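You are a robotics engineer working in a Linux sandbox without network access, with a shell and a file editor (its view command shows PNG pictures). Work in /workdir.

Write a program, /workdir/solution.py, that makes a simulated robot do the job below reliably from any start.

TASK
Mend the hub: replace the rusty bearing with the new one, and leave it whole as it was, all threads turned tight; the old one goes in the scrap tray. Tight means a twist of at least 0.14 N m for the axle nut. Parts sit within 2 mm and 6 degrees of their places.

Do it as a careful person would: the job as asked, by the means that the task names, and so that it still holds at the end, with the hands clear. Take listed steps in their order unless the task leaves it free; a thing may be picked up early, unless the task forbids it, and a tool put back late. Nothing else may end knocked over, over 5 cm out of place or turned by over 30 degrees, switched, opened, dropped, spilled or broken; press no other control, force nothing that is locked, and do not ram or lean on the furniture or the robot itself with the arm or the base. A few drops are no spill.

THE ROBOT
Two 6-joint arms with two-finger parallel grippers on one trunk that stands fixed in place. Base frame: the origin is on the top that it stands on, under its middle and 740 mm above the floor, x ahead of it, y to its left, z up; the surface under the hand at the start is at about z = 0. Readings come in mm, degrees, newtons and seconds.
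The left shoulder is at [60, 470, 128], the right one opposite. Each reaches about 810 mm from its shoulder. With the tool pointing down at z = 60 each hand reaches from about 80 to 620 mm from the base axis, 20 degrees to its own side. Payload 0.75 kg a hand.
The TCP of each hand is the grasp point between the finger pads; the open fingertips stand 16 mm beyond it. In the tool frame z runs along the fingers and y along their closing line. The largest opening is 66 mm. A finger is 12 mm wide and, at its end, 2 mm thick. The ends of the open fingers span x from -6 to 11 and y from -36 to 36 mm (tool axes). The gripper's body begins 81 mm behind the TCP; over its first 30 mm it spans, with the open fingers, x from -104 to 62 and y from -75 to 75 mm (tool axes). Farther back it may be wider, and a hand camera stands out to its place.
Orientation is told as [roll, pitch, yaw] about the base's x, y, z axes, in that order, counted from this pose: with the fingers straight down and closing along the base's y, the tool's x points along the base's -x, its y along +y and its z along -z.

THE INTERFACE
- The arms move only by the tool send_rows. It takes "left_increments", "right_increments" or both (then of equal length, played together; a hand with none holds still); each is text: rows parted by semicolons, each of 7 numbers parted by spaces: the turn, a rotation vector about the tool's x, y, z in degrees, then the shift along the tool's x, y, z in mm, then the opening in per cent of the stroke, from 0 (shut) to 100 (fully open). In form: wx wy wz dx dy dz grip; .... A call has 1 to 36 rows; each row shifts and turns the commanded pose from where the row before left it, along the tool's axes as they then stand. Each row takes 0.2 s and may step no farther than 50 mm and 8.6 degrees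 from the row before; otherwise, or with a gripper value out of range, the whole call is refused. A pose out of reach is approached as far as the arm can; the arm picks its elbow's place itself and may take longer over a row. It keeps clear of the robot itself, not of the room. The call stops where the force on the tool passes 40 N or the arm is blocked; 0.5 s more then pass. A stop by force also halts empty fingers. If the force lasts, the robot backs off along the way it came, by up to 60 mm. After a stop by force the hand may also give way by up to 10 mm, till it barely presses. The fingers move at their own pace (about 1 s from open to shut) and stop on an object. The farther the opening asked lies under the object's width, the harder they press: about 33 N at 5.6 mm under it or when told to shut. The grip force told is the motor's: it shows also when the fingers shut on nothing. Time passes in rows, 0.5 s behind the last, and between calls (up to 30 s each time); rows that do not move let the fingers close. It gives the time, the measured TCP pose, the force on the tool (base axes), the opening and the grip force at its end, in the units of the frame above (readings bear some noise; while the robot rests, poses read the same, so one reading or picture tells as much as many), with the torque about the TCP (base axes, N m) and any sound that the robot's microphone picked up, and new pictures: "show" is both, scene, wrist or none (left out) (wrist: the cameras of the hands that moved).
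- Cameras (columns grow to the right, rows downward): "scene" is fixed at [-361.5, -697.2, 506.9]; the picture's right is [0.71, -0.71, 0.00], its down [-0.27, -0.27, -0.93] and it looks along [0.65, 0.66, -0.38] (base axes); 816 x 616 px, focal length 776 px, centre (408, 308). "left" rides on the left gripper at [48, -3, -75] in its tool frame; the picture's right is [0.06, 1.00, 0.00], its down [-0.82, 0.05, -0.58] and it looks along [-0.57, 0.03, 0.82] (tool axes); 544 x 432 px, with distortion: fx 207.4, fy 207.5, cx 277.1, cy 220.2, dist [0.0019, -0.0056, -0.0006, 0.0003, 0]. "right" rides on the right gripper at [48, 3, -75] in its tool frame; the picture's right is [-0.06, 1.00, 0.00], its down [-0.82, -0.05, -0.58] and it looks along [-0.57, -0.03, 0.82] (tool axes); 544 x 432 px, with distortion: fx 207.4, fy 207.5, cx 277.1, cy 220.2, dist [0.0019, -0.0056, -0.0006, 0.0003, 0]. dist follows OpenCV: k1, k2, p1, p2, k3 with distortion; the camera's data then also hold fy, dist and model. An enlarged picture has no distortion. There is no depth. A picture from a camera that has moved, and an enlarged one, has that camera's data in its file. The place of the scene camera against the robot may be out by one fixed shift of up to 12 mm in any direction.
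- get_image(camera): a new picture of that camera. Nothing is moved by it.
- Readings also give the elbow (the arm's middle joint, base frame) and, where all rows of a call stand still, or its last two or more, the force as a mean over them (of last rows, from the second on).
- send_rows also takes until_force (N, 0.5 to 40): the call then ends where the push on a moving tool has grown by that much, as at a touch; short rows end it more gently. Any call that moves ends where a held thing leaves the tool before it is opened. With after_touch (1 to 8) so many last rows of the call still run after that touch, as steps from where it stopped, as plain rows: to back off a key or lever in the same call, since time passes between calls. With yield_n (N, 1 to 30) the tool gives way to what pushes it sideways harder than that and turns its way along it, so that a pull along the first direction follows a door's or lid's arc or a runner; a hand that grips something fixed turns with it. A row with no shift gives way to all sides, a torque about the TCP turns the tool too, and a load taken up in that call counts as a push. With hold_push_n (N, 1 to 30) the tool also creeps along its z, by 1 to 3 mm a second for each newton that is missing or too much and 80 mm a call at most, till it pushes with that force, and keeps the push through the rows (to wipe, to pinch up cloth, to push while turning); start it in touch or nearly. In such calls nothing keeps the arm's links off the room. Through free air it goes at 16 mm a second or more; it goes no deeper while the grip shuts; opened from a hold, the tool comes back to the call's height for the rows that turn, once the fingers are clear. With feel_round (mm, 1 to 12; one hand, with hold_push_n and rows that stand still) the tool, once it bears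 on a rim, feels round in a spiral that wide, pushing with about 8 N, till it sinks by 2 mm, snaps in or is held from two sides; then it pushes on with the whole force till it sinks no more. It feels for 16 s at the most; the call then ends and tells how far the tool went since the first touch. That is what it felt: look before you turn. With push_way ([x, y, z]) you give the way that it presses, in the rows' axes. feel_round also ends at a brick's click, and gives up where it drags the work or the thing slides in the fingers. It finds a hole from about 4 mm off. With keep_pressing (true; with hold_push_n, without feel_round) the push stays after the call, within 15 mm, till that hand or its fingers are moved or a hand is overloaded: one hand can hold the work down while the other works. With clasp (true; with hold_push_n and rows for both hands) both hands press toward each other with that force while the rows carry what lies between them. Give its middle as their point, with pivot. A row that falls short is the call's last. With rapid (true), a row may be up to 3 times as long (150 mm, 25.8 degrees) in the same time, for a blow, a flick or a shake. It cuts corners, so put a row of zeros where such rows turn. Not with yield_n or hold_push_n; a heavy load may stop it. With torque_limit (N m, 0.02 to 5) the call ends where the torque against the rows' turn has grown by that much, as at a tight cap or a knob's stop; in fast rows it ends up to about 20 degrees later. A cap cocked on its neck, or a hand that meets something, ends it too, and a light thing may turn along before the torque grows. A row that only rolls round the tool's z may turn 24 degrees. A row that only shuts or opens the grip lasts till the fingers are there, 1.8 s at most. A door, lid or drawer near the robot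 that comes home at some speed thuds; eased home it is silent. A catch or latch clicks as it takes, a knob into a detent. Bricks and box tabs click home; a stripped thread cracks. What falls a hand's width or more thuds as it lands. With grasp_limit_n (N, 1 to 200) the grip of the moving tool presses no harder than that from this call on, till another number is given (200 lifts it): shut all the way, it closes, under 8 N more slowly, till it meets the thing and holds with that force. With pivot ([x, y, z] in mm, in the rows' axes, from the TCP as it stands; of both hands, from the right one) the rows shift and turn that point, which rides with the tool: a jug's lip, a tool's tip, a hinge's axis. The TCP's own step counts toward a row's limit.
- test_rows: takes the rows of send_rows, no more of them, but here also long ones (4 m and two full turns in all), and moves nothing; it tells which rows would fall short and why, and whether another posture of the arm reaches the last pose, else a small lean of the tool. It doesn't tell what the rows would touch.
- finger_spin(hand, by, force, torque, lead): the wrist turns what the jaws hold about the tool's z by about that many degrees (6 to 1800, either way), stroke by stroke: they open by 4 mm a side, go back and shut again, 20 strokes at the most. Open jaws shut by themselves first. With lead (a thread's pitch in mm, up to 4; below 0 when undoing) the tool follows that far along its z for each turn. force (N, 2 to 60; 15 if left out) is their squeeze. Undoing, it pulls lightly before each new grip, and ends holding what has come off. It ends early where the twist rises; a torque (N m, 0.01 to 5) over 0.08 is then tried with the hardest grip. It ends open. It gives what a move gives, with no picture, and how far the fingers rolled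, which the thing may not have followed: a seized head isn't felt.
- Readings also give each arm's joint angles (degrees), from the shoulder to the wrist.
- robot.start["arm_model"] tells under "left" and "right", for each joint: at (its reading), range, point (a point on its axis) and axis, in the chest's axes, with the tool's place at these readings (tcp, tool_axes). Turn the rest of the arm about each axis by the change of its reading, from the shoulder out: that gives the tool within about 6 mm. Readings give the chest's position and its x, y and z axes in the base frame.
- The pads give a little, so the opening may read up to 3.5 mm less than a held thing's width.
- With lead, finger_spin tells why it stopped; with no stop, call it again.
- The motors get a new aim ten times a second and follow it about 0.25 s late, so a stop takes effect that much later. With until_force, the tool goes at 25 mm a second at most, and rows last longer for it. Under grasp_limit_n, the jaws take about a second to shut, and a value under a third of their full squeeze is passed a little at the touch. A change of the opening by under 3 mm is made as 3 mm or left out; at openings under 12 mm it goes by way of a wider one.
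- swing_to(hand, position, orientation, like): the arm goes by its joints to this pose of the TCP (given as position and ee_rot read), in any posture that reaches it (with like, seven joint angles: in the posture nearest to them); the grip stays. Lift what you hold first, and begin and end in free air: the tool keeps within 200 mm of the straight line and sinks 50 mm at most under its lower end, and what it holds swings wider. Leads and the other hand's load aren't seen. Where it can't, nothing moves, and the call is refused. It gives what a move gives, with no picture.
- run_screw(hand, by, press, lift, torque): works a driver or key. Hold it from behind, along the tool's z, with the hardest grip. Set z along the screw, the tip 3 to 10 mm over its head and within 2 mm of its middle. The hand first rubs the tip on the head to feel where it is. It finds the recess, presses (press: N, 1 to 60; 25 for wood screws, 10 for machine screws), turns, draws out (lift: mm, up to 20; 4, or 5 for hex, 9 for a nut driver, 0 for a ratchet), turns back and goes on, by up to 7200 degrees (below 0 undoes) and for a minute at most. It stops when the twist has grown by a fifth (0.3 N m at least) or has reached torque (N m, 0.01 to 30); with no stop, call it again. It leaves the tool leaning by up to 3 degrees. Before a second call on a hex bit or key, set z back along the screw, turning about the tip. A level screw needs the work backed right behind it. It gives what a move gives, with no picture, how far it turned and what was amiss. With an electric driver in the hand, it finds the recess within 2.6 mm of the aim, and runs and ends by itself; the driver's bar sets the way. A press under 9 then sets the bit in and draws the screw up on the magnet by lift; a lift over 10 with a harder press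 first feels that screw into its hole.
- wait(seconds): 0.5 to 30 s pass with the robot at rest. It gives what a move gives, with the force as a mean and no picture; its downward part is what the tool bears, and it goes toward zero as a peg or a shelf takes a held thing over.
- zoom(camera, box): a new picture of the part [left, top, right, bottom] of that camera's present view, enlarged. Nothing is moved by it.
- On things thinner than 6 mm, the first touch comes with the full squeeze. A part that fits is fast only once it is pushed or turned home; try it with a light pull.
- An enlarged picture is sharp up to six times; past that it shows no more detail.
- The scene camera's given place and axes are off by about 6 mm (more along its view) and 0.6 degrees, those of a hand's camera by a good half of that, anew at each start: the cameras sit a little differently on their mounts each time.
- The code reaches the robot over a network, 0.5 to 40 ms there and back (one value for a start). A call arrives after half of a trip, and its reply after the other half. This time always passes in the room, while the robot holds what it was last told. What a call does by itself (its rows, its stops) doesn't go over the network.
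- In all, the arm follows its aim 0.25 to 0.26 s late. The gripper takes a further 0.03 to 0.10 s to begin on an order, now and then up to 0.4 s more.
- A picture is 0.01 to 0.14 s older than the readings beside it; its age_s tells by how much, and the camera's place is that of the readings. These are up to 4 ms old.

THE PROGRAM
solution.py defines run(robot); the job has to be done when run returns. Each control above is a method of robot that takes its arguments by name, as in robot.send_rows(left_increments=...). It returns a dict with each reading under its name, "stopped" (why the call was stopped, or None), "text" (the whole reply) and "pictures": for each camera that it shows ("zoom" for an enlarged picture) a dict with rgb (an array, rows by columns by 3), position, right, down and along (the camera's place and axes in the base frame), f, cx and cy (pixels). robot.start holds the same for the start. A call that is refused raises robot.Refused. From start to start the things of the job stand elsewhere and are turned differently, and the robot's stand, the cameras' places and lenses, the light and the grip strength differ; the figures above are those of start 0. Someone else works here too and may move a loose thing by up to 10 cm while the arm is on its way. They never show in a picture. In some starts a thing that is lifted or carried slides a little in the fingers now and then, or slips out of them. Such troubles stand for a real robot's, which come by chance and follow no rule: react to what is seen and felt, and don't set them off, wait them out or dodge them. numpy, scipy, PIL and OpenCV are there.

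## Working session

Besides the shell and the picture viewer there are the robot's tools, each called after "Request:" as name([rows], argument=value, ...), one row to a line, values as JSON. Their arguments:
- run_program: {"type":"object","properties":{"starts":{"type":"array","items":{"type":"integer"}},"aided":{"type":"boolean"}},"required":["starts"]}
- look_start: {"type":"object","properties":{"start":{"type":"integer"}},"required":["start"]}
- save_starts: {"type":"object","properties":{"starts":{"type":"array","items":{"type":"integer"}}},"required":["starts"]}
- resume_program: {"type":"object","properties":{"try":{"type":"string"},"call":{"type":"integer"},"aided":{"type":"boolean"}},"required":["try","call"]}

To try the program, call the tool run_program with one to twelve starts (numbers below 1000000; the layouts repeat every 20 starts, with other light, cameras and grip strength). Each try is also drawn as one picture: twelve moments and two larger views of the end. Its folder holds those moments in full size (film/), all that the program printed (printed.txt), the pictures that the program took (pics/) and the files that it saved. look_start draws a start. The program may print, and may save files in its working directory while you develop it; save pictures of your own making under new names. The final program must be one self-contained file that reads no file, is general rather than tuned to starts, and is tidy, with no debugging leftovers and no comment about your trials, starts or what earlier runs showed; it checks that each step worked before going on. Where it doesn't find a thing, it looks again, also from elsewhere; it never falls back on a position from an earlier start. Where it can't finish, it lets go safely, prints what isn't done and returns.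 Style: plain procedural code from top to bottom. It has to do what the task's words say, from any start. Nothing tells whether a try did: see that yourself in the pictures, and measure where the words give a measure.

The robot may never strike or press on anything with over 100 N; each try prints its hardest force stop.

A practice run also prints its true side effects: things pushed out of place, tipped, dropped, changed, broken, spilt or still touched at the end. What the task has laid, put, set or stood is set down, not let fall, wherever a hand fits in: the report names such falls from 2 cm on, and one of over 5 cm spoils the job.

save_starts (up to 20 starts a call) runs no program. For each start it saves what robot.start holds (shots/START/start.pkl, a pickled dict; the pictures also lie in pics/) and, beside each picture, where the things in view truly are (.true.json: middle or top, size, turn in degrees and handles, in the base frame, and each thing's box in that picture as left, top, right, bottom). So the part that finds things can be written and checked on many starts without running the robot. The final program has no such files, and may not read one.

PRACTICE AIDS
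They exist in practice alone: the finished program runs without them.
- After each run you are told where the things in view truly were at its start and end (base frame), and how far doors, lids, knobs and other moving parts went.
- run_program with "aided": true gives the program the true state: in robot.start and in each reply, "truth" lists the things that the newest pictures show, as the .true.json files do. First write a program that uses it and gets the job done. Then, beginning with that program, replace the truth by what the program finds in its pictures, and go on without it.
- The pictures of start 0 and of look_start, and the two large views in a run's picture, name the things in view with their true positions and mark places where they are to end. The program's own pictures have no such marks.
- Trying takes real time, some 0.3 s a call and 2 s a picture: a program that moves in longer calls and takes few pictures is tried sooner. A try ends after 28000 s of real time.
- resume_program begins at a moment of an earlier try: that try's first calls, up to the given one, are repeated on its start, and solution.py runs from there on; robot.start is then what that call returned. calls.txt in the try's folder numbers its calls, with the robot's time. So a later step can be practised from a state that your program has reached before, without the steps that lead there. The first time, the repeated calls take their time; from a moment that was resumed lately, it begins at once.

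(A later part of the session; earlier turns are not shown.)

```bash
cd /workdir/dev; cat geo.py shapes.py
```

```text
from functools import cache
from types import SimpleNamespace

import cv2
import numpy as np
from scipy.optimize import least_squares
from scipy.spatial.transform import Rotation

UP = np.array([0.0, 0.0, 1.0])


# ---------------------------------------------------------------- poses (4 x 4, mm, degrees)

def frame(position=(0, 0, 0), turn=(0, 0, 0)):
    """A pose from a position and a rotation vector or matrix."""
    pose = np.eye(4)
    turn = np.asarray(turn, float)
    pose[:3, :3] = turn if turn.ndim == 2 else Rotation.from_rotvec(turn, degrees=True).as_matrix()
    pose[:3, 3] = position
    return pose


def inverse(pose):
    return frame(-pose[:3, 3] @ pose[:3, :3], pose[:3, :3].T)


def carry(pose, points):
    return np.asarray(points, float) @ pose[:3, :3].T + pose[:3, 3]


def nudged(pose, step):
    """The pose shifted by step[:3] and turned about its own origin by step[3:], in base axes."""
    return frame(pose[:3, 3] + step[:3], frame(turn=step[3:])[:3, :3] @ pose[:3, :3])


def step_between(a, b):
    turn = Rotation.from_matrix(b[:3, :3] @ a[:3, :3].T).as_rotvec(degrees=True)
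    return np.r_[b[:3, 3] - a[:3, 3], turn]


def raised(pose, height):
    return frame(pose[:3, 3] + height * UP, pose[:3, :3])


def tilt_of(pose):
    return np.degrees(np.arccos(np.clip(pose[2, 2], -1, 1)))


def azimuth(vector):
    return np.degrees(np.arctan2(vector[1], vector[0]))


def apart(a, b):
    """The level distance between two places."""
    return np.hypot(a[..., 0] - b[..., 0], a[..., 1] - b[..., 1])


def unit(vectors):
    return vectors / np.maximum(np.linalg.norm(vectors, axis=-1, keepdims=True), 1e-9)


def wrap(angle, period=360.0):
    return (angle + period / 2) % period - period / 2


# ---------------------------------------------------------------- shapes of the parts

def solid(profile, sides=48, at=(0, 0), stretch=(1, 1), phase=0.0):
    """Faces and edges of a turned or prismatic shape.

    The profile runs outward over the top, down the wall and back underneath, as
    (radius, height, kind); kind 2 is a crease that shows, 1 shows only as an outline, 0 never.
    """
    radius, height, kind = np.array(profile, float).T
    angle = np.radians(phase) + np.arange(sides + 1) * 2 * np.pi / sides
    mesh = np.dstack([at[0] + stretch[0] * np.outer(radius, np.cos(angle)),
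                      at[1] + stretch[1] * np.outer(radius, np.sin(angle)),
                      np.outer(height, np.ones(sides + 1))])
    faces = np.stack([mesh[:-1, :-1], mesh[1:, :-1], mesh[1:, 1:], mesh[:-1, 1:]], axis=2)
    normal = unit(np.cross(faces[:, :, 2] - faces[:, :, 0], faces[:, :, 3] - faces[:, :, 1]))
    edges = []
    for i in range(len(radius) - 1):
        for j in range(sides):
            if kind[i] and i:
                edges.append((mesh[i, j], mesh[i, j + 1], normal[i - 1, j], normal[i, j], kind[i]))
            if kind[i] and abs(height[i] - height[i + 1]) > 3:
                edges.append((mesh[i, j], mesh[i + 1, j], normal[i, j - 1], normal[i, j], 1 + (sides == 6)))
    samples = []
    for a, b, one, other, sort in edges:
        length = np.linalg.norm(b - a)
        count = max(1, round(length / 2))
        samples += [np.r_[a + (b - a) * (k + 0.5) / count, (b - a) / length, one, other, sort] for k in range(count)]
    return {"faces": faces.reshape(-1, 4, 3), "edges": np.array(samples).reshape(-1, 13)}


def joined(*shapes):
    return {key: np.concatenate([shape[key] for shape in shapes]) for key in ("faces", "edges")}


def moved(shape, pose):
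    edges = shape["edges"]
    turned = [edges[:, k:k + 3] @ pose[:3, :3].T for k in (3, 6, 9)]
    return {"faces": carry(pose, shape["faces"]),
            "edges": np.column_stack([carry(pose, edges[:, :3]), *turned, edges[:, 12]])}


def hidden(eye, points, faces):
    """Which points lie behind one of the faces."""
    faces, rays = faces - eye, points - eye
    normal = unit(np.cross(faces[:, 2] - faces[:, 0], faces[:, 3] - faces[:, 1]))
    offset = (normal * faces[:, 0]).sum(1)
    faces, normal, offset = faces[offset < 0], normal[offset < 0], offset[offset < 0]
    behind = rays @ normal.T * (1 - 1.0 / np.linalg.norm(rays, axis=1))[:, None] < offset
    for k in range(4):
        behind &= rays @ np.cross(faces[:, k], faces[:, (k + 1) % 4]).T <= 0
    return behind.any(1)


# ---------------------------------------------------------------- pictures

def camera_pose(picture):
    axes = np.column_stack([picture["right"], picture["down"], picture["along"]])
    return frame(picture["position"], Rotation.from_matrix(axes).as_matrix())


def make_view(picture, pose, blinds=np.zeros((0, 4, 3))):
    """A picture with its camera's pose and the faces (the fingers) that stand in its way."""
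    tone = cv2.GaussianBlur(100 * np.log(picture["rgb"].astype(np.float32) + 30), (0, 0), 0.7)
    return dict(picture, pose=pose, tone=tone, blinds=blinds)


def project(view, points):
    local = carry(inverse(view["pose"]), points)
    depth = np.maximum(local[..., 2], 1e-3)
    x, y = np.clip(local[..., 0] / depth, -2, 2), np.clip(local[..., 1] / depth, -2, 2)
    if "dist" in view:
        k1, k2, p1, p2, k3 = view["dist"]
        r2 = x * x + y * y
        gain = 1 + r2 * (k1 + r2 * (k2 + r2 * k3))
        x, y = (x * gain + 2 * p1 * x * y + p2 * (r2 + 2 * x * x),
                y * gain + p1 * (r2 + 2 * y * y) + 2 * p2 * x * y)
    return np.stack([view["f"] * x + view["cx"], view.get("fy", view["f"]) * y + view["cy"]], axis=-1) - 0.5


def ground(view, pixel, height):
    """Where the line of sight through a pixel meets a level plane."""
    ray = view["pose"][:3, :3] @ [(pixel[0] + 0.5 - view["cx"]) / view["f"], (pixel[1] + 0.5 - view["cy"]) / view["f"], 1]
    eye = view["pose"][:3, 3]
    return eye + ray * (height - eye[2]) / min(ray[2], -1e-3)


def inside(view, pixels, margin=3):
    size = np.array(view["rgb"].shape[1::-1])
    return ((pixels > margin) & (pixels < size - 1 - margin)).all(-1)


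def sample(image, pixels):
    pixels = pixels.astype(np.float32)
    return cv2.remap(image, pixels[..., 0], pixels[..., 1], cv2.INTER_LINEAR, borderMode=cv2.BORDER_REPLICATE)


def visible_edges(view, shape, pose, others=()):
    """Points and directions (in the shape's own frame) of the edges that the view should show."""
    placed = moved(shape, pose)
    edges, eye = placed["edges"], view["pose"][:3, 3]
    sight = unit(eye - edges[:, :3])
    one, other = (sight * edges[:, 6:9]).sum(1), (sight * edges[:, 9:12]).sum(1)
    shown = (one * other < 0) | ((edges[:, 12] == 2) & (one > 0) & (other > 0))
    shown = np.flatnonzero(shown & inside(view, project(view, edges[:, :3])))
    faces = np.concatenate([placed["faces"], view["blinds"]] + [carry(p, s["faces"]) for s, p in others])
    return shape["edges"][shown[~hidden(eye, edges[shown, :3], faces)], :6]


def edge_normals(view, pose, edges):
    pixels = project(view, carry(pose, edges[:, :3]))
    along = unit(project(view, carry(pose, edges[:, :3] + 0.1 * edges[:, 3:])) - pixels)
    return pixels, along[:, ::-1] * [-1, 1]


def nearest_edges(view, pixels, normals, reach):
    """Distance along each normal to the picture's edge there, and that edge's strength."""
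    steps = np.arange(-np.ceil(reach) - 1, np.ceil(reach) + 1.1, 0.5)
    line = pixels[:, None] + steps[:, None] * normals[:, None]
    aside = (normals[:, ::-1] * [-1, 1])[:, None]
    tone = sum(sample(view["tone"], line + k * aside) for k in (-1.2, 0, 1.2)) / 3
    slope = np.linalg.norm(tone[:, 2:] - tone[:, :-2], axis=2)
    peaks = slope[:, 1:-1] * ((slope[:, 1:-1] >= slope[:, 2:]) & (slope[:, 1:-1] > slope[:, :-2]))
    best = np.argmax(np.sqrt(peaks) * np.exp(-0.5 * (steps[2:-2] / reach) ** 2), axis=1)
    a, b, c = (slope[np.arange(len(best)), best + k] for k in range(3))
    return steps[2:-2][best] + np.clip(0.25 * (a - c) / np.minimum(a - 2 * b + c, -1e-6), -0.5, 0.5), b * peaks.any(1)


def best_shifts(view, shape, pose, span, others=(), count=1, plane=(0, 1)):
    """The pose shifted along two axes, by up to span mm, so that its edges match best: (score, pose) pairs."""
    edges = visible_edges(view, shape, pose, others)
    if len(edges) < 12:
        return [(0.0, pose)]
    edges = edges[::1 + len(edges) // 160]
    pitch = span / 20
    steps = np.arange(-20, 21) * pitch
    shifts = np.dstack(np.meshgrid(steps, steps)).reshape(-1, 2) @ np.eye(3)[list(plane)]
    pixels = project(view, carry(pose, edges[:, :3]) + shifts[:, None])
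    normals = edge_normals(view, pose, edges)[1]
    blur = max(0.6, 0.5 * pitch * view["f"] / np.linalg.norm(pose[:3, 3] - view["pose"][:3, 3]))
    tone = cv2.GaussianBlur(view["tone"], (0, 0), blur)
    slope = np.linalg.norm(sample(tone, pixels + blur * normals) - sample(tone, pixels - blur * normals), axis=2)
    score = (slope / (slope + 15)).mean(1).reshape(41, 41)
    score = (score * (score == cv2.dilate(score, np.ones((5, 5))))).ravel()
    return [(score[k], frame(shifts[k]) @ pose) for k in np.argsort(-score)[:count]]


def fit(view, shape, pose, slack, others=(), reach=2.5):
    """Draw a shape onto the picture's edges, from up to reach mm off.

    slack holds how far it may plausibly shift and turn from the given pose. Returns the pose,
    the share of its edge points that the picture confirms, and how many points the view shows.
    """
    scale = view["f"] / np.linalg.norm(pose[:3, 3] - view["pose"][:3, 3])
    step, last = np.zeros(6), max(1.2, 0.45 * scale)
    for width in np.geomspace(max(last, reach * scale), last, 4).tolist() + [last]:
        edges = visible_edges(view, shape, nudged(pose, step), others)
        if len(edges) < 12:
            return pose, 0.0, 12
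        pixels, normals = edge_normals(view, nudged(pose, step), edges)
        offset, strength = nearest_edges(view, pixels, normals, width)
        aim = (pixels * normals).sum(1) + offset
        weight = np.clip((strength - 2) / 10, 0, 1)
        for _ in range(4):
            tries = [project(view, carry(nudged(pose, step + d), edges[:, :3])) for d in np.eye(7, 6, -1) * 0.02]
            miss, *rest = [aim - (t * normals).sum(1) for t in tries]
            gains = (miss - np.array(rest)).T / 0.02
            trust = weight / (1 + (3 * miss / width) ** 2) / (0.8 * last) ** 2
            prior = 1 / np.square(slack)
            step = step + np.linalg.solve(gains.T * trust @ gains + np.diag(prior), gains.T @ (trust * miss) - prior * step)
    good = (np.abs(miss) < 0.55 * last) & (weight > 0.3)
    return nudged(pose, step), good.mean(), len(good)


def best_turn(view, shape, pose, span, others=()):
    """The pose turned about its own axis, by up to span degrees, so that its edges match the picture best."""
    edges = visible_edges(view, shape, pose, others)
    edges = edges[np.abs(edges[:, 0] * edges[:, 3] + edges[:, 1] * edges[:, 4]) + np.abs(edges[:, 5]) > 0.9]
    if len(edges) < 6:
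        return pose
    tone = cv2.GaussianBlur(view["tone"], (0, 0), 0.7)
    poses, scores = [pose @ frame(turn=(0, 0, angle)) for angle in np.linspace(-span, span, 31)], []
    for turned in poses:
        pixels, normals = edge_normals(view, turned, edges)
        slope = np.linalg.norm(sample(tone, (pixels + normals)[None]) - sample(tone, (pixels - normals)[None]), axis=2)
        scores.append((slope / (slope + 15)).mean())
    return poses[int(np.argmax(scores))]
from geo import *

ROOT2 = np.sqrt(2)
PLATE = solid([(0, 10, 0), (0.99 * ROOT2, 10, 0), (ROOT2, 9.5, 1), (ROOT2, 1.3, 1), (0, 1.3, 0)],
              4, stretch=(50, 70), phase=45)
BLOCK = solid([(0, 36, 0), (20 * ROOT2, 36, 0), (20 * ROOT2, 10, 0)], 4, phase=45)
SPINDLE = solid([(0, 109, 0), (6.9, 109, 2), (8, 107.5, 1), (8, 95, 0), (9.5, 93.5, 1), (9.5, 73, 1),
                 (12.5, 60, 0), (12.5, 42, 0), (18, 42, 1), (18, 36, 0)], 32)
STUD_PLACES = [(x, y) for x in (-36.1, 36.1) for y in (-36.1, 36.1)]
STUDS = [solid([(0, 39.8, 0), (4, 39.8, 2), (5, 38.1, 1), (5, 16.7, 0)], 12, at=place) for place in STUD_PLACES]
HUB = joined(solid([(14.35, 0, 0), (14.35, 33.8, 2), (17.75, 33.8, 2), (22, 40, 0), (24.5, 40, 0), (25.2, 39, 0),
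                    (25.2, 34, 0), (28.5, 34, 0), (28.5, 18.7, 0), (31, 16.7, 0), (65, 16.7, 1), (66, 15.7, 1),
                    (66, 7.8, 1), (65, 6.8, 1), (28, 6.8, 0), (28, 0, 0), (14.35, 0, 0)]), *STUDS)
CAP = solid([(0, 38, 0), (24.35, 36.9, 2), (27.4, 31.8, 1), (27.4, 2.6, 1), (28.2, 2.6, 1), (28.8, 2, 1),
             (28.8, 0.5, 1), (28.2, 0, 1), (25.6, 0, 2), (25.6, 34, 0), (0, 34, 0)])
NUT = joined(solid([(11.7, 13, 0), (15, 13, 1), (15.88, 12, 1), (15.88, 0.8, 1), (15, 0, 1), (11.7, 0, 0)], 6),
             solid([(11.7, 0, 0), (9.75, 0, 2), (8.45, 1.3, 2), (8.45, 13, 2), (11.7, 13, 0)], 24))
WASHER = solid([(8.5, 0.9, 0), (8.5, 3.1, 1), (9.3, 4, 1), (18.6, 4, 1), (19.35, 3.1, 1), (19.35, 0.9, 1),
                (18.6, 0, 1), (9.3, 0, 1), (8.5, 0.9, 1), (8.5, 3.1, 0)])
SMALL = solid([(9.9, 0, 0), (9.9, 15, 2), (18.2, 15, 1), (19, 14.2, 1), (19, 12.8, 1), (16.6, 1.9, 1), (15.2, 0, 2),
               (9.9, 0, 2), (9.9, 15, 0)])
BEARING = solid([(12.9, 1.2, 0), (12.9, 12.8, 1), (13.55, 15, 2), (18.7, 15, 2), (20.3, 12.85, 1), (22.27, 2, 1),
                 (22.27, 1, 1), (21.6, 0, 1), (14.2, 0, 2), (12.9, 1.2, 2), (12.9, 12.8, 0)])
STAND = joined(SPINDLE, BLOCK, PLATE)
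CAPPED = joined(moved(HUB, frame((0, 0, 47))), moved(CAP, frame((0, 0, 81))))
UNIT = joined(CAPPED, PLATE, BLOCK)
FINGER = np.array([(8.6, 0.1, 16), (23.5, 34.2, -62), (-32.3, 8.1, -70), (-1.8, 0, 16)])  # outline, from the pad's face


def finger_faces(gap):
    """What the fingers hide from the hand's camera, with a margin."""
    corners = FINGER + [(0.8, -0.6, 0.8), (1.5, 0, 0), (0, -2.5, 0), (-0.8, -0.6, 0.8)] + np.array([0, gap / 2, 0])
    return np.array([(corners * [1, side, 1])[::order] for side in (-1, 1) for order in (-1, 1)])


def finger_edges(gap):
    edges = []
    for side in (-1, 1):
        corners = (FINGER + [0, gap / 2, 0]) * [1, side, 1]
        for a, b, first, last, count in ((0, 3, 0.2, 0.8, 10), (0, 1, 0.03, 0.4, 14), (3, 2, 0.03, 0.4, 14)):
            way = corners[b] - corners[a]
            edges += [np.r_[corners[a] + share * way, unit(way), UP, -UP, 1] for share in np.linspace(first, last, count)]
    return np.array(edges)
```

```bash
cd /workdir/dev; cat arm.py survey.py
```

```text
from geo import *
from shapes import *

# ---------------------------------------------------------------- the right arm

DOWN = np.diag([-1.0, 1.0, -1.0])
JOINTS = [0, 1, 3, 4, 5, 6]
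FRICTION = np.array([0.30, 0.50, 0.50, 0.17, 0.16, 0.20])  # degrees by which each joint trails its command
OUT_OF_REACH = "out of reach"
rig = SimpleNamespace()


def read_pose(reply, hand):
    turn = Rotation.from_euler("xyz", reply[hand + "_ee_rot"], degrees=True).as_matrix()
    return frame(reply[hand + "_position"], turn @ DOWN)


def upright(position, yaw):
    """The tool pointing straight down."""
    return frame(position, frame(turn=(0, 0, yaw))[:3, :3] @ DOWN)


def leaning(tool, angle):
    """The tool swung about the line between its fingertips; above 0 the camera's side goes down."""
    return tool @ frame((0, 0, 14), (0, -angle, 0)) @ frame((0, 0, -14))


def heading(position):
    """The yaw at which the wrist is not rolled when the tool stands at this position."""
    return azimuth(position[:2] - rig.shoulder[:2])


def yaw_of(tool):
    return heading(tool[:3, 3]) + wrap(azimuth(tool[:3, 1]) - 90 - heading(tool[:3, 3]))


def chain(joints):
    """The tool's pose at these joint angles, and how it changes with each of them."""
    pose, axes, points = frame(rig.chest), [], []
    for axis, point, angle in zip(rig.axes, rig.points, joints - rig.rest):
        axes.append(pose[:3, :3] @ axis)
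        points.append(carry(pose, point))
        turn = cv2.Rodrigues(axis * np.radians(angle))[0]
        pose = pose @ frame(point - turn @ point, turn)
    pose = pose @ rig.rest_tool
    return pose, np.hstack([np.radians(np.cross(axes, pose[:3, 3] - points)), axes]).T


def joints_for(goal, joints):
    for _ in range(30):
        pose, gains = chain(joints)
        change = np.linalg.lstsq(gains, step_between(pose, goal), rcond=1e-4)[0]
        joints = joints + change / max(1, np.abs(change).max() / 20)
        if np.abs(change).max() < 0.05:
            break
    return joints


def note(reply):
    """Take in a reading; rig.tool is where the tool truly is."""
    rig.reply, rig.gap = reply, reply["right_finger_gap"]
    rig.joints = joints_for(read_pose(reply, "right"), np.array(reply["right_joint angles"])[JOINTS])
    rig.tool = chain(rig.joints + rig.zero)[0]


def connect(robot):
    model, picture = robot.start["arm_model"]["right"], robot.start["pictures"]["right"]
    rig.robot, rig.chest = robot, np.array(robot.start["chest position"])
    rig.axes, rig.points = unit(np.array(model["axis"])[JOINTS]), np.array(model["point"])[JOINTS]
    rig.rest, rig.limits = np.array(model["at"])[JOINTS], np.array(model["range"])[JOINTS].T
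    rig.rest_tool = frame(model["tcp"], Rotation.from_matrix(np.transpose(model["tool_axes"])).as_matrix())
    rig.shoulder = rig.chest + rig.points[1]
    rig.command = read_pose(robot.start, "right")
    rig.lens, rig.mount = picture, inverse(rig.command) @ camera_pose(picture)
    rig.zero, rig.grip, rig.load, rig.heard = np.zeros(6), 100, 0.0, ""
    rig.lead = np.outer([-1, 1], FRICTION)
    note(robot.start)


def rows_through(poses, grip):
    rows = []
    for a, b in zip(poses, poses[1:]):
        step = step_between(np.eye(4), inverse(a) @ b)
        rows.append(" ".join(f"{value:.3f}" for value in (*step[3:], *step[:3], grip)))
    return "; ".join(rows)


def line(start, goal, pace, turn_pace=6.0):
    """Poses in even steps along the straight way to the goal."""
    step = step_between(start, goal)
    count = int(np.ceil(max(np.linalg.norm(step[:3]) / pace, np.linalg.norm(step[3:]) / turn_pace, 0.1)))
    return [nudged(start, step * (k + 1) / count) for k in range(count)]


def play(commands, **options):
    """Send commanded poses; returns why the arm stopped, if it did, and raises if a held part is lost."""
    for k in range(0, len(commands), 36):
        batch = [rig.command] + commands[k:k + 36]
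        note(rig.robot.send_rows(right_increments=rows_through(batch, rig.grip), **options))
        stopped, rig.command = rig.reply["stopped"], batch[-1]
        if stopped:
            rig.command = read_pose(rig.reply, "right")
            rig.lead += np.clip(rig.lead.mean(0), -2, 2) - rig.lead.mean(0)
        elif OUT_OF_REACH in rig.reply["text"]:
            stopped, rig.command = OUT_OF_REACH, chain(rig.joints + rig.lead.mean(0))[0]
        rig.heard += rig.reply["text"].partition("heard:")[2].partition("\n")[0]
        if rig.load and (abs(rig.gap - rig.load) > 6 or "left the tool" in (stopped or "")):
            rig.load = 0.0
            raise RuntimeError("it slipped out of the fingers")
        if stopped:
            return stopped
    return None


def follow(poses, twist=0.0, onward=False, ease=False):
    """Lead the tool through true poses, each joint commanded ahead by what sag and friction take.

    The way begins where the tool is or, if onward, where it was last meant to be. With a twist
    the wrist then rocks by so many degrees, which keeps a close fit from binding. With ease the
    lead for friction is then taken back, so that the joints do not creep on.
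    """
    commands = [rig.command]
    rig.aim = rig.aim if onward else rig.joints
    for pose in poses:
        aim = joints_for(pose, rig.aim + rig.zero) - rig.zero
        rig.way, rig.aim = np.sign(aim - rig.aim) * (np.abs(aim - rig.aim) > (0.02 if onward else 0.07)), aim
        ahead = rig.lead.mean(0) + rig.way * (rig.lead[1] - rig.lead[0]) / 2
        commands += line(commands[-1], chain(aim + ahead)[0], 48, 8.4)
    commands += [commands[-1] @ frame(turn=(0, 0, twist * side)) for side in (1, 0, -1, 0) if twist]
    commands += [commands[-1]] * 2 + [chain(rig.aim + rig.lead.mean(0))[0]] if ease else []
    return play(commands[1:])


def learn_lead(gain, other_way):
    """Correct the lead of the joints that moved by a share of how far they stayed behind."""
    change = gain * np.clip(rig.aim - rig.joints, -1.5, 1.5) * (rig.way != 0)
    rig.lead += change * np.where([rig.way < 0, rig.way > 0], 1, other_way)
    half = np.clip((rig.lead[1] - rig.lead[0]) / 2, 0.4 * FRICTION, 1.6 * FRICTION)
    rig.lead = rig.lead.mean(0) + np.outer([-1, 1], half)


def off_by(goal):
    """How far the fingertips are from where the goal has them: a degree counts as a millimetre."""
    tip = frame((0, 0, 16))
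    return np.abs(step_between(rig.tool @ tip, goal @ tip)).max()


def in_reach(goal):
    """Whether the arm can come down to this pose clear of its body, with the joints off their limits."""
    straight = heading(goal[:3, 3])
    joints = joints_for(goal, np.array([straight, 0, 60, 0, 80, straight - yaw_of(goal)]))
    free = (joints > rig.limits[0] + 8) & (joints < rig.limits[1] - 8)
    if np.abs(step_between(chain(joints)[0], goal)).max() > 1 or not free.all() or joints[4] < 20:
        return False
    way = [rig.command, upright(goal[:3, 3] + 100 * UP, straight)]
    way += [chain(joints_for(raised(goal, height), joints) - rig.zero)[0] for height in (60, -6)]
    return "3" not in rig.robot.test_rows(right_increments=rows_through(way, rig.grip))["text"].partition("(")[0]


def reach_lean(place):
    """How far the tool has to lean to get down to a place that is very far from the shoulder or very near it."""
    distance = apart(place, rig.shoulder)
    return np.clip((distance - 545) / 3.5, 0, 25) - np.clip((175 - distance) / 2.5, 0, 15)


def unwind(goal):
    """Roll the wrist to the goal's yaw beforehand where the short way round could pass its limit."""
    angle = yaw_of(rig.tool) - heading(rig.tool[:3, 3]) - yaw_of(goal) + heading(goal[:3, 3])
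    if abs(angle) > 100:
        roll(angle)


def move(goal, within=2.0, pace=25.0):
    """Go straight to a pose through free air and creep up on it."""
    unwind(goal)
    far = off_by(goal) > 15
    for attempt in range(12):
        stopped = follow(line(rig.tool, goal, pace), ease=within < 1)
        if off_by(goal) > {None: 25, OUT_OF_REACH: 4 * within}.get(stopped, 0):
            raise RuntimeError(f"the arm did not get through ({stopped or 'it fell short'})")
        if stopped or rig.reply["right_contact_force"][2] > 18:
            break
        learn_lead(*((0.9, 1.0) if attempt == 0 and far else (0.6, 0.2)))
        if off_by(goal) < within * (1 + attempt / 8):
            break
    return attempt


def creep(goal, give=3.0, stride=2.5, free=0.0, twist=0.0):
    """Go to a pose in short steps; ends early, with False, once something holds the tool back by give mm.

    While it is held back by less than free mm the way counts as free and the joints' lead is corrected.
    """
    way, rig.aim = unit(goal[:3, 3] - rig.tool[:3, 3]), rig.joints
    for pose in line(rig.tool, goal, stride, 2.0):
        stopped = follow([pose], twist, onward=True)
        lag, push = (pose[:3, 3] - rig.tool[:3, 3]) @ way, -way @ rig.reply["right_contact_force"]
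        if stopped or lag > give + 4 * (push < 7.5):
            return False
        if lag < free:
            learn_lead(0.4, 0.5)
    return True


def relax():
    """Take the push off the tool where it stands."""
    follow([rig.tool])


def set_grip(opening):
    """Open the fingers to so many mm, or shut them (0) with the full squeeze."""
    rig.grip, rig.load = float(np.clip(opening / 0.66, 0, 100)), 0.0
    play([rig.command])


def roll(degrees, advance=0.0, pace=20.0, **options):
    """Turn the wrist alone (above 0 tightens) while the tool goes ahead by advance mm."""
    count = int(np.ceil(max(abs(degrees) / pace, 0.1)))
    step, commands = frame((0, 0, advance / count), (0, 0, degrees / count)), [rig.command]
    for _ in range(count):
        commands.append(commands[-1] @ step)
    return play(commands[1:], **options)


def look(at=None, size=0.0):
    """A picture from the hand, enlarged round a place so that it spans size mm."""
    camera = rig.tool @ rig.mount
    if at is None:
        picture = rig.robot.get_image(camera="right")["pictures"]["right"]
    else:
        limit = np.array(rig.lens["rgb"].shape[1::-1])
        half = np.clip(0.5 * size * rig.lens["f"] / np.linalg.norm(at - camera[:3, 3]), 45, 215) * limit / limit[1]
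        middle = np.clip(project(dict(rig.lens, pose=camera), at), half, limit - half)
        box = [int(value) for value in (*(middle - half), *(middle + half))]
        picture = rig.robot.zoom(camera="right", box=box)["pictures"]["zoom"]
    return make_view(picture, camera, carry(rig.tool, finger_faces(rig.gap)))


def measure_mount():
    """Find the camera's true place on the gripper from the outline of the open fingers; tells whether that worked."""
    view = dict(look(carry(rig.tool, (0, 0, 10)), 95), blinds=np.zeros((0, 4, 3)))
    shape, found = {"faces": view["blinds"], "edges": finger_edges(66)}, []
    for depth in range(-16, 17, 4):
        guess = frame(depth * view["pose"][:3, 2]) @ rig.tool
        for _, pose in best_shifts(view, shape, guess, 10, count=2):
            found.append(fit(view, shape, pose, [4, 4, 4, 0.3, 0.3, 0.3], reach=4))
    pose, share, _ = max(found, key=lambda entry: entry[1])
    if share > 0.8:
        rig.mount = inverse(pose) @ view["pose"]
    return share > 0.8
from arm import *

# ---------------------------------------------------------------- finding the work

CLEAR = 155.0  # height of the TCP at which the empty hand passes over everything
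# Where the hub is looked at from: farther out from the shoulder, to the left of that line, and how high.
VIEWPOINTS = [(-100, 100, 200), (-150, 0, 170), (-120, -110, 200), (0, -120, 200), (130, 0, 240), (0, 0, 190),
              (0, 0, 155)]
work = SimpleNamespace()


def colour_mask(rgb, colour):
    red, green, blue = np.moveaxis(cv2.blur(rgb, (3, 3)).astype(float) + 5, -1, 0)
    if colour == "blue":
        return (blue > 1.5 * red) & (blue > 1.1 * green) & (blue > 50)
    return (red > 1.9 * green) & (red > 1.9 * blue) & (red > 50) & (green < 1.25 * blue)


def blobs(view, colour, height, least, most):
    """Places of the patches of a colour that are least to most mm across, the largest first."""
    _, _, stats, middles = cv2.connectedComponentsWithStats(colour_mask(view["rgb"], colour).astype(np.uint8))
    found = []
    for area, middle in sorted(zip(stats[1:, 4], middles[1:].tolist()), reverse=True)[:8]:
        place = ground(view, middle, height)
        across = np.sqrt(area) * carry(inverse(view["pose"]), place)[2] / view["f"]
        if least < across < most and np.linalg.norm(place - rig.shoulder) < 750:
            found.append(place)
    return found


def sight_unit(guess, doubt):
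    """Measure the capped hub from where the hand is; a good sighting is kept for calibrate()."""
    view, found = look(carry(guess, (0, 0, 70)), 170 + 2 * doubt), []
    for _, pose in best_shifts(view, CAPPED, guess, doubt, count=3):
        pose = fit(view, CAPPED, pose, [8, 8, 8, 3, 3, 1], reach=2 + doubt / 5)[0]
        found.append(fit(view, UNIT, best_turn(view, UNIT, pose, 15), [8, 8, 8, 3, 3, 4]))
    pose, share, _ = max(found, key=lambda entry: entry[1])
    if share > 0.45:
        work.sightings.append((rig.joints, inverse(view["pose"]) @ pose))
        calibrate()
    return share


def calibrate():
    """Find the joints' zero errors and the spindle's place that agree best with all sightings."""
    middle = frame((0, 0, 90))

    def misses(values):
        zero, stand = np.r_[0, values[:5]], frame((*values[5:7], 0), (0, 0, values[7]))
        errors = [step_between(stand @ middle, chain(joints + zero)[0] @ rig.mount @ seen @ middle)
                  / [1, 1, 1.5, 0.6, 0.6, 1] * 150 / np.linalg.norm((seen @ middle)[:3, 3])
                  for joints, seen in work.sightings]
        return np.r_[np.ravel(errors), values[:5] / [2, 2, 5, 4, 5]]

    joints, seen = work.sightings[-1]
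    pose = chain(joints + rig.zero)[0] @ rig.mount @ seen
    first = np.r_[rig.zero[1:], pose[:2, 3], azimuth(pose[:, 0])]
    values = least_squares(misses, first, loss="soft_l1", x_scale="jac").x
    rig.zero, work.stand = np.r_[0, values[:5]], frame((*values[5:7], 0), (0, 0, values[7]))
    note(rig.reply)
    return misses(values)


def travel(goal, within=2.0):
    """Bring the empty hand to a pose, passing above all the work."""
    if apart(rig.tool[:3, 3], goal[:3, 3]) > 12:
        for pose in (rig.tool, goal):
            if pose[2, 3] < CLEAR - 5:
                move(raised(pose, CLEAR - pose[2, 3]), within=6)
    move(goal, within)


def handy(position):
    """The nearest position at the same height that the upright tool reaches with ease."""
    outward = position[:2] - rig.shoulder[:2]
    distance = np.clip(np.linalg.norm(outward), 170, 585 - 0.42 * position[2])
    return np.r_[rig.shoulder[:2] + distance * unit(outward), position[2]]


def hover(place, height):
    """Stand the tool over a place, or as near as is easy to reach, with the wrist not rolled."""
    position = handy(np.r_[place[:2], height])
    travel(upright(position, heading(position)), within=6)


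def park_left_hand():
    """Draw the idle hand back to its own side, where it is out of the right hand's way."""
    pose = read_pose(rig.robot.start, "left")
    goal = frame((290, 450, pose[2, 3] + 20), pose[:3, :3])
    for _ in range(4):
        if pose[1, 3] > 350:
            return
        pose = read_pose(rig.robot.send_rows(left_increments=rows_through([pose] + line(pose, goal, 25), 100)), "left")
    raise RuntimeError("the left hand is in the way")


def find_unit():
    work.sightings = []
    for place in ((150, -290), (200, -170), (80, -230), (260, -320), (180, -50)):
        hover(place, 270)
        if not measure_mount():
            continue
        for cap in blobs(look(), "blue", 108, 35, 85):
            cap[2] = 0
            hover(cap - 30 * unit((cap - rig.shoulder) * [1, 1, 0]), 230)
            for seen in blobs(look(), "blue", 110, 35, 85)[:1]:
                if sight_unit(frame(seen * [1, 1, 0]), 20) > 0.45:
                    return
    raise RuntimeError("the hub was not found")


CELL = 3.0
CELLS = np.dstack(np.meshgrid(np.arange(-90, 530, CELL), np.arange(-500, 260, CELL), 0.0, indexing="ij"))


def table_cells(view):
    """Which cells of the table a view shows, and which of them are bare wood."""
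    eye, pixels = view["pose"][:3, 3], project(view, CELLS)
    seen = inside(view, pixels) & (np.linalg.norm((CELLS - eye)[..., :2], axis=2) < 1.3 * eye[2])
    seen[seen] = ~hidden(eye, CELLS[seen], view["blinds"])
    rgb = sample(cv2.blur(view["rgb"], (2, 2)), pixels)
    warmth = -np.diff(np.log(rgb + 4.0), axis=2)
    usual = np.percentile(warmth[seen], 60, axis=0) if seen.any() else np.zeros(2)
    warm = warmth > usual * np.where(rgb[..., :1] > 230, [0.0, 0.3], 0.42)
    brassy = ((warmth - usual) @ [-1, 1] > 0.15) & (rgb[..., 0] < 235)
    return seen, seen & (warm & (warmth < usual + 0.25)).all(2) & (rgb[..., 0] > 45) & ~brassy


def survey():
    """Look at the hub and the table round it from several sides: calibrates the arm and maps the free wood."""
    middle = work.stand[:3, 3]
    ahead = unit((middle - rig.shoulder) * [1, 1, 0])
    maps, trays = [], []
    for shift in (0, 30, -30):
        for forward, left, height in VIEWPOINTS:
            position = handy(middle + (forward + shift) * ahead + (left + shift) * np.cross(UP, ahead) + height * UP)
            try:
                move(upright(position, azimuth(middle - position) if left else heading(position)), within=6)
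            except RuntimeError as mishap:
                print(f"While looking round the hub: {mishap}")
                continue
            sight_unit(work.stand, 6)
            view = look()
            maps.append(table_cells(view))
            trays += blobs(view, "red", 14, 60, 170)[:1]
        if len(work.sightings) >= 4 and trays:
            work.seen, work.bare = np.any(maps, axis=0)
            work.tray, work.axis = np.median(trays, axis=0), work.stand[:2, 3]
            return
    raise RuntimeError("the hub or the scrap tray was not seen well enough")
```

```bash
cd /workdir/dev; cat parts.py
```

```text
from survey import *

# ---------------------------------------------------------------- where the parts are

# seat: height of the foot when fitted; bore: radius of a hole that a finger can pinch through; width: as the
# fingers read it; tips: height of the fingertips over the foot; tilts: those at which it rests on a level top.
INNER = dict(shape=BEARING, seat=42, height=15, radius=22.5, bore=13, width=43.8, tips=-2, tilts=(0, 108, 180))
PARTS = {
    "dust cap": dict(shape=CAP, seat=81, height=38, radius=28.8, bore=0, width=54.4, tips=7, tilts=(0, 91, 180)),
    "axle nut": dict(shape=NUT, seat=98, height=13, radius=15.6, bore=8.5, width=26.4, tips=2.2, tilts=(0, 90, 180)),
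    "washer": dict(shape=WASHER, seat=94, height=4, radius=19, bore=8.5, width=36.8, tips=1.2, tilts=(0,)),
    "outer bearing": dict(shape=SMALL, seat=79, height=15, radius=19, bore=10, width=36.8, tips=10, tilts=(0, 72, 180)),
    "hub": dict(shape=HUB, seat=47, height=40, radius=66, bore=0, width=56.6, tips=21, tilts=(0,)),
    "rusty bearing": INNER,
    "new bearing": INNER,
}
FLANGE_TOP = 63.7
STUD_TOP = 87.0
SPINDLE_TOP = 109.0
PROPPED = range(15, 180, 19)  # tilts at which a part that leans on something is sought
LOOKOUTS = [(-20, -170), (110, -110), (-130, -70), (0, 0), (90, 60), (-50, 110), (-130, -210), (120, -250), (0, 200)]


def centre(name, pose):
    return carry(pose, (0, 0, PARTS[name]["height"] / 2))


def lowest(name, pose):
    return carry(pose, PARTS[name]["shape"]["faces"])[..., 2].min()


def on_spindle(name):
    return name in work.poses and apart(centre(name, work.poses[name]), work.axis) < 20


def in_tray(place):
    return apart(place, work.tray) < 60


def obstacles(name):
    """Everything known but this part, as upright cylinders (x, y, radius, top)."""
    found = [(0, 0, 50, 80), (0, 0, 30, 400), (*rig.shoulder[:2], 105, 20), (*rig.shoulder[:2], 70, 250)]
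    found += [(work.tray[0], work.tray[1] + y, 58, 28) for y in (-25, 25)]
    things = [(work.stand, [(0, 0, 12, 109), (0, 0, 27, 42), (0, -20, 51, 10), (0, 20, 51, 10)]
               + [(x, y, 16, 16) for x in (-37, 37) for y in (-57, 57)])]
    for other, pose in work.poses.items():
        if other == "hub" != name:
            things.append((pose, [(0, 0, 66, 16.7), (0, 0, 28.5, 40)] + [(x, y, 5, 40) for x, y in STUD_PLACES]))
        elif other != name:
            things.append((pose, [(0, 0, PARTS[other]["radius"], PARTS[other]["height"])]))
    for pose, cylinders in things:
        found += [(*carry(pose, (x, y, 0))[:2], radius, pose[2, 3] + top) for x, y, radius, top in cylinders]
    return np.array(found)


def covers(name, place):
    """The things near a place that may hide a part, as (shape, pose) pairs."""
    things = [(PARTS[other]["shape"], pose) for other, pose in work.poses.items() if other != name]
    return [(shape, pose) for shape, pose in things + [(STAND, work.stand)] if apart(pose[:3, 3], place) < 130]


def redness(view, pose):
    rgb = sample(view["rgb"], project(view, carry(pose, BEARING["faces"].mean(1)))[None])[0] + 4.0
    return np.median(np.log(rgb[:, 0] / rgb[:, 1]))


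def locate(name, view, guesses, doubt, slack, others, plane=(0, 1)):
    """A part sought in a view within doubt mm of the guesses.

    Returns its pose, the share of its edges that are confirmed, and a merit that grows with their number.
    """
    shape, found = PARTS[name]["shape"], []
    shifted = [entry for guess in guesses for entry in best_shifts(view, shape, guess, doubt, others, 2, plane)]
    for _, pose in sorted(shifted, key=lambda entry: -entry[0])[:2 + len(guesses) // 2]:
        if name == "hub":
            pose = best_turn(view, shape, fit(view, shape, pose, np.r_[slack[:5], 0.1], others)[0], 45, others)
        if name == "axle nut":
            pose = best_turn(view, shape, pose, 30, others)
        pose, share, count = fit(view, shape, pose, slack, others, reach=1.5 + doubt / 20)
        found.append((pose, share, (share - 0.45) * np.sqrt(count)))
    return max(found, key=lambda entry: entry[2])


def measure(name, doubt=6.0, rise=0.4):
    """Look at a resting part from where the hand is and note its pose; tells whether it was there."""
    guess = work.poses[name]
    view = look(centre(name, guess), 2 * (PARTS[name]["radius"] + doubt) + 20)
    slack = [3, 3, rise, 2 * rise, 2 * rise, 3]
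    pose, share, _ = locate(name, view, [guess], doubt, slack, covers(name, guess[:3, 3]))
    if share > 0.45:
        work.poses[name] = pose
    if share > 0.7 and on_spindle(name) and tilt_of(pose) < 5 and name in ("axle nut", "washer", "outer bearing"):
        work.axis = (work.axis + pose[:2, 3]) / 2
    return share > 0.45


def measure_held(name):
    """Look at how the part lies in the fingers, where it can slide along the pads and swing between them."""
    view = look(centre(name, rig.tool @ work.held), 2 * PARTS[name]["radius"] + 40)
    view = dict(view, pose=rig.mount, blinds=finger_faces(rig.gap))
    pose, share, _ = locate(name, view, [work.held], 3, [2, 1, 1.5, 2, 3, 3], (), (0, 2))
    if share < 0.7:
        guesses = [nudged(work.held, np.array([0, 0, 0, 0, swing, 0])) for swing in (0, -10, 10, -20, 20)]
        slid, more, _ = locate(name, view, guesses, 12, [3, 1, 3, 2, 6, 3], (), (0, 2))
        pose, share = (slid, more) if more > share + 0.05 else (pose, share)
    if share < 0.4:
        raise RuntimeError("it is not seen in the fingers")
    work.held = pose


def closed(mask, size):
    padded = np.pad(mask, size).astype(np.uint8)
    return cv2.morphologyEx(padded, cv2.MORPH_CLOSE, np.ones((size, size)))[size:-size, size:-size] > 0


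def grown(mask, rows, columns):
    return cv2.dilate(mask.astype(np.uint8), np.ones((rows, columns))) > 0


def patches(mask):
    count, labels = cv2.connectedComponents(mask.astype(np.uint8))
    return [labels == label for label in range(1, count) if (labels == label).sum() * CELL ** 2 > 120]


def depth_in(mask):
    return CELL * cv2.distanceTransform(np.pad(mask, 1).astype(np.uint8), cv2.DIST_L2, 5)[1:-1, 1:-1]


def map_large_things():
    """Note the cells of any large thing beside the work, and the unseen ones next to it, and fence them in."""
    known = obstacles(None)
    taken = work.seen & (depth_in(work.bare) < 4) & (apart(CELLS[:, :, None], known) > known[:, 2] + 12).all(2)
    taken = cv2.morphologyEx(taken.astype(np.uint8), cv2.MORPH_OPEN, np.ones((5, 5)))
    work.large = np.zeros_like(work.bare)
    for patch in patches(taken):
        work.large |= patch & (depth_in(patch).max() > 30)
    fence = CELLS[np.abs(depth_in(work.large | (grown(work.large, 31, 91) & ~work.seen)) - 9) < CELL / 2][::3]
    work.tall = np.column_stack([fence[:, :2], np.zeros(len(fence)), np.full(len(fence), 400)])


def in_sight(view, name, level):
    """The cells of a plane at this level that no known thing covers or hides from a view."""
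    eye, things = view["pose"][:3, 3], obstacles(name)
    toward, free = (eye - CELLS)[..., :2] / (eye[2] - level), np.ones(CELLS.shape[:2], bool)
    for x, y, radius, top in things[things[:, 3] > level + 3]:
        offset = [x, y] - CELLS[..., :2]
        height = np.clip((offset * toward).sum(2) / np.maximum((toward ** 2).sum(2), 1e-9), 0, top - level)
        free &= np.linalg.norm(offset - height[..., None] * toward, axis=2) > radius + 4
    return free


def strange_cells(view, name):
    """The cells of the table that a view shows past all known things, and those of them that are not bare wood."""
    seen, bare = table_cells(view)
    seen &= in_sight(view, name, 0)
    return seen, seen & ~bare


def strangers(view, name):
    """Places on the table where the view shows something small that is not accounted for."""
    seen, strange = strange_cells(view, name)
    found = blobs(view, "blue", 25, 35, 85) if name == "dust cap" else []
    for patch in patches(closed(strange & (depth_in(closed(work.bare, 19)) > 7), 3) | work.large):
        middle, border = CELLS[patch].mean(0), grown(patch, 7, 7) & ~patch
        compact = apart(CELLS[patch], middle).max() < PARTS[name]["radius"] + PARTS[name]["height"] + 8
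        beside_trunk = middle[0] < 90 and middle[1] > -np.sqrt(max(90 ** 2 - middle[0] ** 2, 0))
        if compact and not beside_trunk and (seen & ~strange)[border].mean() > 0.35:
            found.append(ground(view, project(view, middle), PARTS[name]["height"] / 2))
    return [place * [1, 1, 0] for place in found]


def perched(view, name):
    """Places on top of the stand, that is on the hub's flange or else on the plate, where something stands out."""
    level, top = 10, (np.abs(carry(inverse(work.stand), CELLS))[..., :2] < (46, 66)).all(2)
    if on_spindle("hub"):
        level, top = FLANGE_TOP, apart(CELLS, work.axis) < 62
    cells = CELLS + level * UP
    pixels = project(view, cells)
    seen = top & inside(view, pixels) & in_sight(view, name, level)
    seen[seen] = ~hidden(view["pose"][:3, 3], cells[seen], view["blinds"])
    if seen.sum() < 50:
        return []
    tone = sample(view["tone"], pixels)
    odd = seen & (np.abs(tone - np.median(tone[seen], axis=0)).max(2) > 40)
    middles = [project(view, cells[patch].mean(0)) for patch in patches(closed(odd, 3))]
    return [np.r_[ground(view, middle, level + PARTS[name]["height"] / 2)[:2], level] for middle in middles]


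def standing(name, place, turn):
    """The pose in which a part that is turned so rests on a level place."""
    return frame(place - np.r_[centre(name, turn)[:2], lowest(name, turn)]) @ turn


def rests(name, place, tilt):
    """The poses in which a part that is tilted so can rest on a level place."""
    yaws = range(0, 360, 10 if tilt in PARTS[name]["tilts"] else 20)
    if tilt % 180 == 0:
        yaws = (0, 20, 40) if name == "axle nut" else (0,)
    return [standing(name, place, frame(turn=(0, 0, yaw)) @ frame(turn=(tilt, 0, 0))) for yaw in yaws]


def recognise(view, doubt, name, guesses, level):
    """Seek a part round some guessed poses, in which it rests level or else leans; returns what confirm() takes."""
    slack, others = [4, 4, 1, 0.4, 0.4, 6] if level else [4, 4, 2, 6, 6, 6], covers(name, guesses[0][:3, 3])
    pose = locate(name, view, guesses, doubt, slack, others)[0]
    pose, _, merit = locate(name, view, [nudged(pose, np.r_[np.zeros(5), yaw]) for yaw in (-4, 0, 4)], 4, slack, others)
    countersunk = name == "axle nut" and tilt_of(pose) > 135  # this face shows nearly all the edges of the other too
    weight = (1 if level else 0.75) * (1.3 if countersunk else 1)
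    return weight * merit, weight, name, pose, slack


def confirm(view, merit, weight, name, pose, slack):
    """Check a recognised part in a second view; returns the merit in both, the name and the pose."""
    pose, share, again = locate(name, view, [pose], 6, slack, covers(name, pose[:3, 3]))
    return (merit + weight * again) * (share > 0.45), name, pose


def identify(name, place, cases, doubt):
    """Look at something from two sides and note which of the cases it is; True if it is the part sought."""
    hover(place, CLEAR + 15 * (place[2] > FLANGE_TOP))
    view = look(place + 10 * UP, 2 * (PARTS[name]["radius"] + doubt) + 40)
    found = sorted((recognise(view, doubt, *case) for case in cases), key=lambda entry: -entry[0])[:5]
    found = [entry for entry in found if entry[0] > 0.6]
    if not found:
        return False
    roll(70)
    middles = np.array([centre(other, pose) for _, _, other, pose, _ in found])
    view = look(middles.mean(0), 2 * PARTS[name]["radius"] + 40 + np.linalg.norm(np.ptp(middles, axis=0)))
    merit, other, pose = max((confirm(view, *entry) for entry in found), key=lambda entry: entry[0])
    if merit < max(4.2 - 0.35 * work.attempt, 2.8):
        return False
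    tone = redness(view, pose)
    if name == "rusty bearing" and PARTS[other] is INNER:
        other = name if in_tray(place) or tone > work.steel + 0.09 else "new bearing"
    if other == "new bearing" and on_spindle("rusty bearing"):
        work.steel = tone
    work.poses[other] = pose
    return other == name


def seek_at(name, place, doubt):
    """Look for a part at a level place, where it may lie any way up or lean, and where another may stand instead."""
    part, things = PARTS[name], np.vstack([obstacles(name), work.tall])
    cases = [(name, rests(name, place, tilt), True) for tilt in part["tilts"]]
    cases += [(other, rests(other, place, 0), True)
              for other, pose in work.poses.items() if not (on_spindle(other) or in_tray(pose[:3, 3]))]
    if (apart(place, things) - things[:, 2]).min() < part["radius"] + 15:
        cases += [(name, rests(name, place, tilt), False) for tilt in PROPPED[:4 if name in ("washer", "hub") else None]]
    if place[2] == FLANGE_TOP:
        cases.append((name, rests(name, np.r_[place[:2], STUD_TOP], 0), False))
    return identify(name, place, cases, doubt)


def seek_cocked(name):
    """Look for a part that hangs askew on the spindle's end."""
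    cases = [(name, [frame((*work.axis, height), (0, 0, yaw)) @ frame(turn=(tilt, 0, 0))
                     @ frame((0, 0, -PARTS[name]["height"] / 2))
                     for height in (100, 107, 114) for yaw in range(0, 360, 30)], False) for tilt in (14, 32)]
    return identify(name, np.r_[work.axis, 95], cases, 12)


def black_at(view, height):
    """Whether the ring next to the spindle at this height is black, judged against the hub's flange."""
    def shades(radius, level):
        ring = [carry(frame((*work.axis, level), (0, 0, yaw)), (radius, 0, 0)) for yaw in range(0, 360, 10)]
        return sample(view["rgb"], project(view, ring)[None])[0].mean(1)

    return np.percentile(shades(13, height), 20) < 0.29 * np.median(shades(42, FLANGE_TOP))


def seek_on_spindle(name):
    """Look down on the spindle for a part.

    The outer bearing has nearly the outline of the black washer over it and of the black gap under it.
    """
    foot, part = np.r_[work.axis, 0], PARTS[name]
    hover(foot, CLEAR + 15)
    if on_spindle("hub"):
        measure("hub", 3)  # it may have been spun
    view = look(foot + 70 * UP, 170)
    guesses = [frame(foot + height * UP, work.stand[:3, :3]) for height in np.arange(part["seat"], SPINDLE_TOP + 3, 3.2)]
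    pose, share, merit = locate(name, view, guesses, 2, [1, 1, 1.5, 3, 3, 3], covers(name, foot))
    if name in ("washer", "outer bearing") and black_at(view, pose[2, 3] + part["height"]) != (name == "washer"):
        return False
    if share > 0.5 and merit > 0.8:
        work.poses[name] = pose
    return name in work.poses


def find(name, last):
    """Search for a part, first where it last was and then from all round the stand."""
    work.poses.pop(name, None)
    middle, tried = work.stand[:3, 3], []
    if name == "rusty bearing" and apart(last, work.tray) < 140 and seek_at(name, work.tray * [1, 1, 0] + 4 * UP, 50):
        return
    if apart(last, middle) < 130 and (seek_on_spindle(name) or seek_cocked(name)):
        return
    shift = carry(frame(turn=(0, 0, 137 * work.attempt)), (20, 0, 0))
    for place, height in [(last, 190)] + [(middle + shift + (x, y, 0), 230) for x, y in LOOKOUTS]:
        try:
            hover(place, height)
            view = look()
            places = strangers(view, name) + perched(view, name)
            for stranger in sorted(places, key=lambda stranger: apart(stranger, last))[:3]:
                if all(np.linalg.norm(stranger - other) > 12 for other in tried):
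                    tried.append(stranger)
                    if seek_at(name, stranger, max(25, 0.6 * PARTS[name]["radius"])):
                        return
        except RuntimeError as mishap:
            print(f"While looking for the {name}: {mishap}")
    raise RuntimeError("it cannot be found")
```

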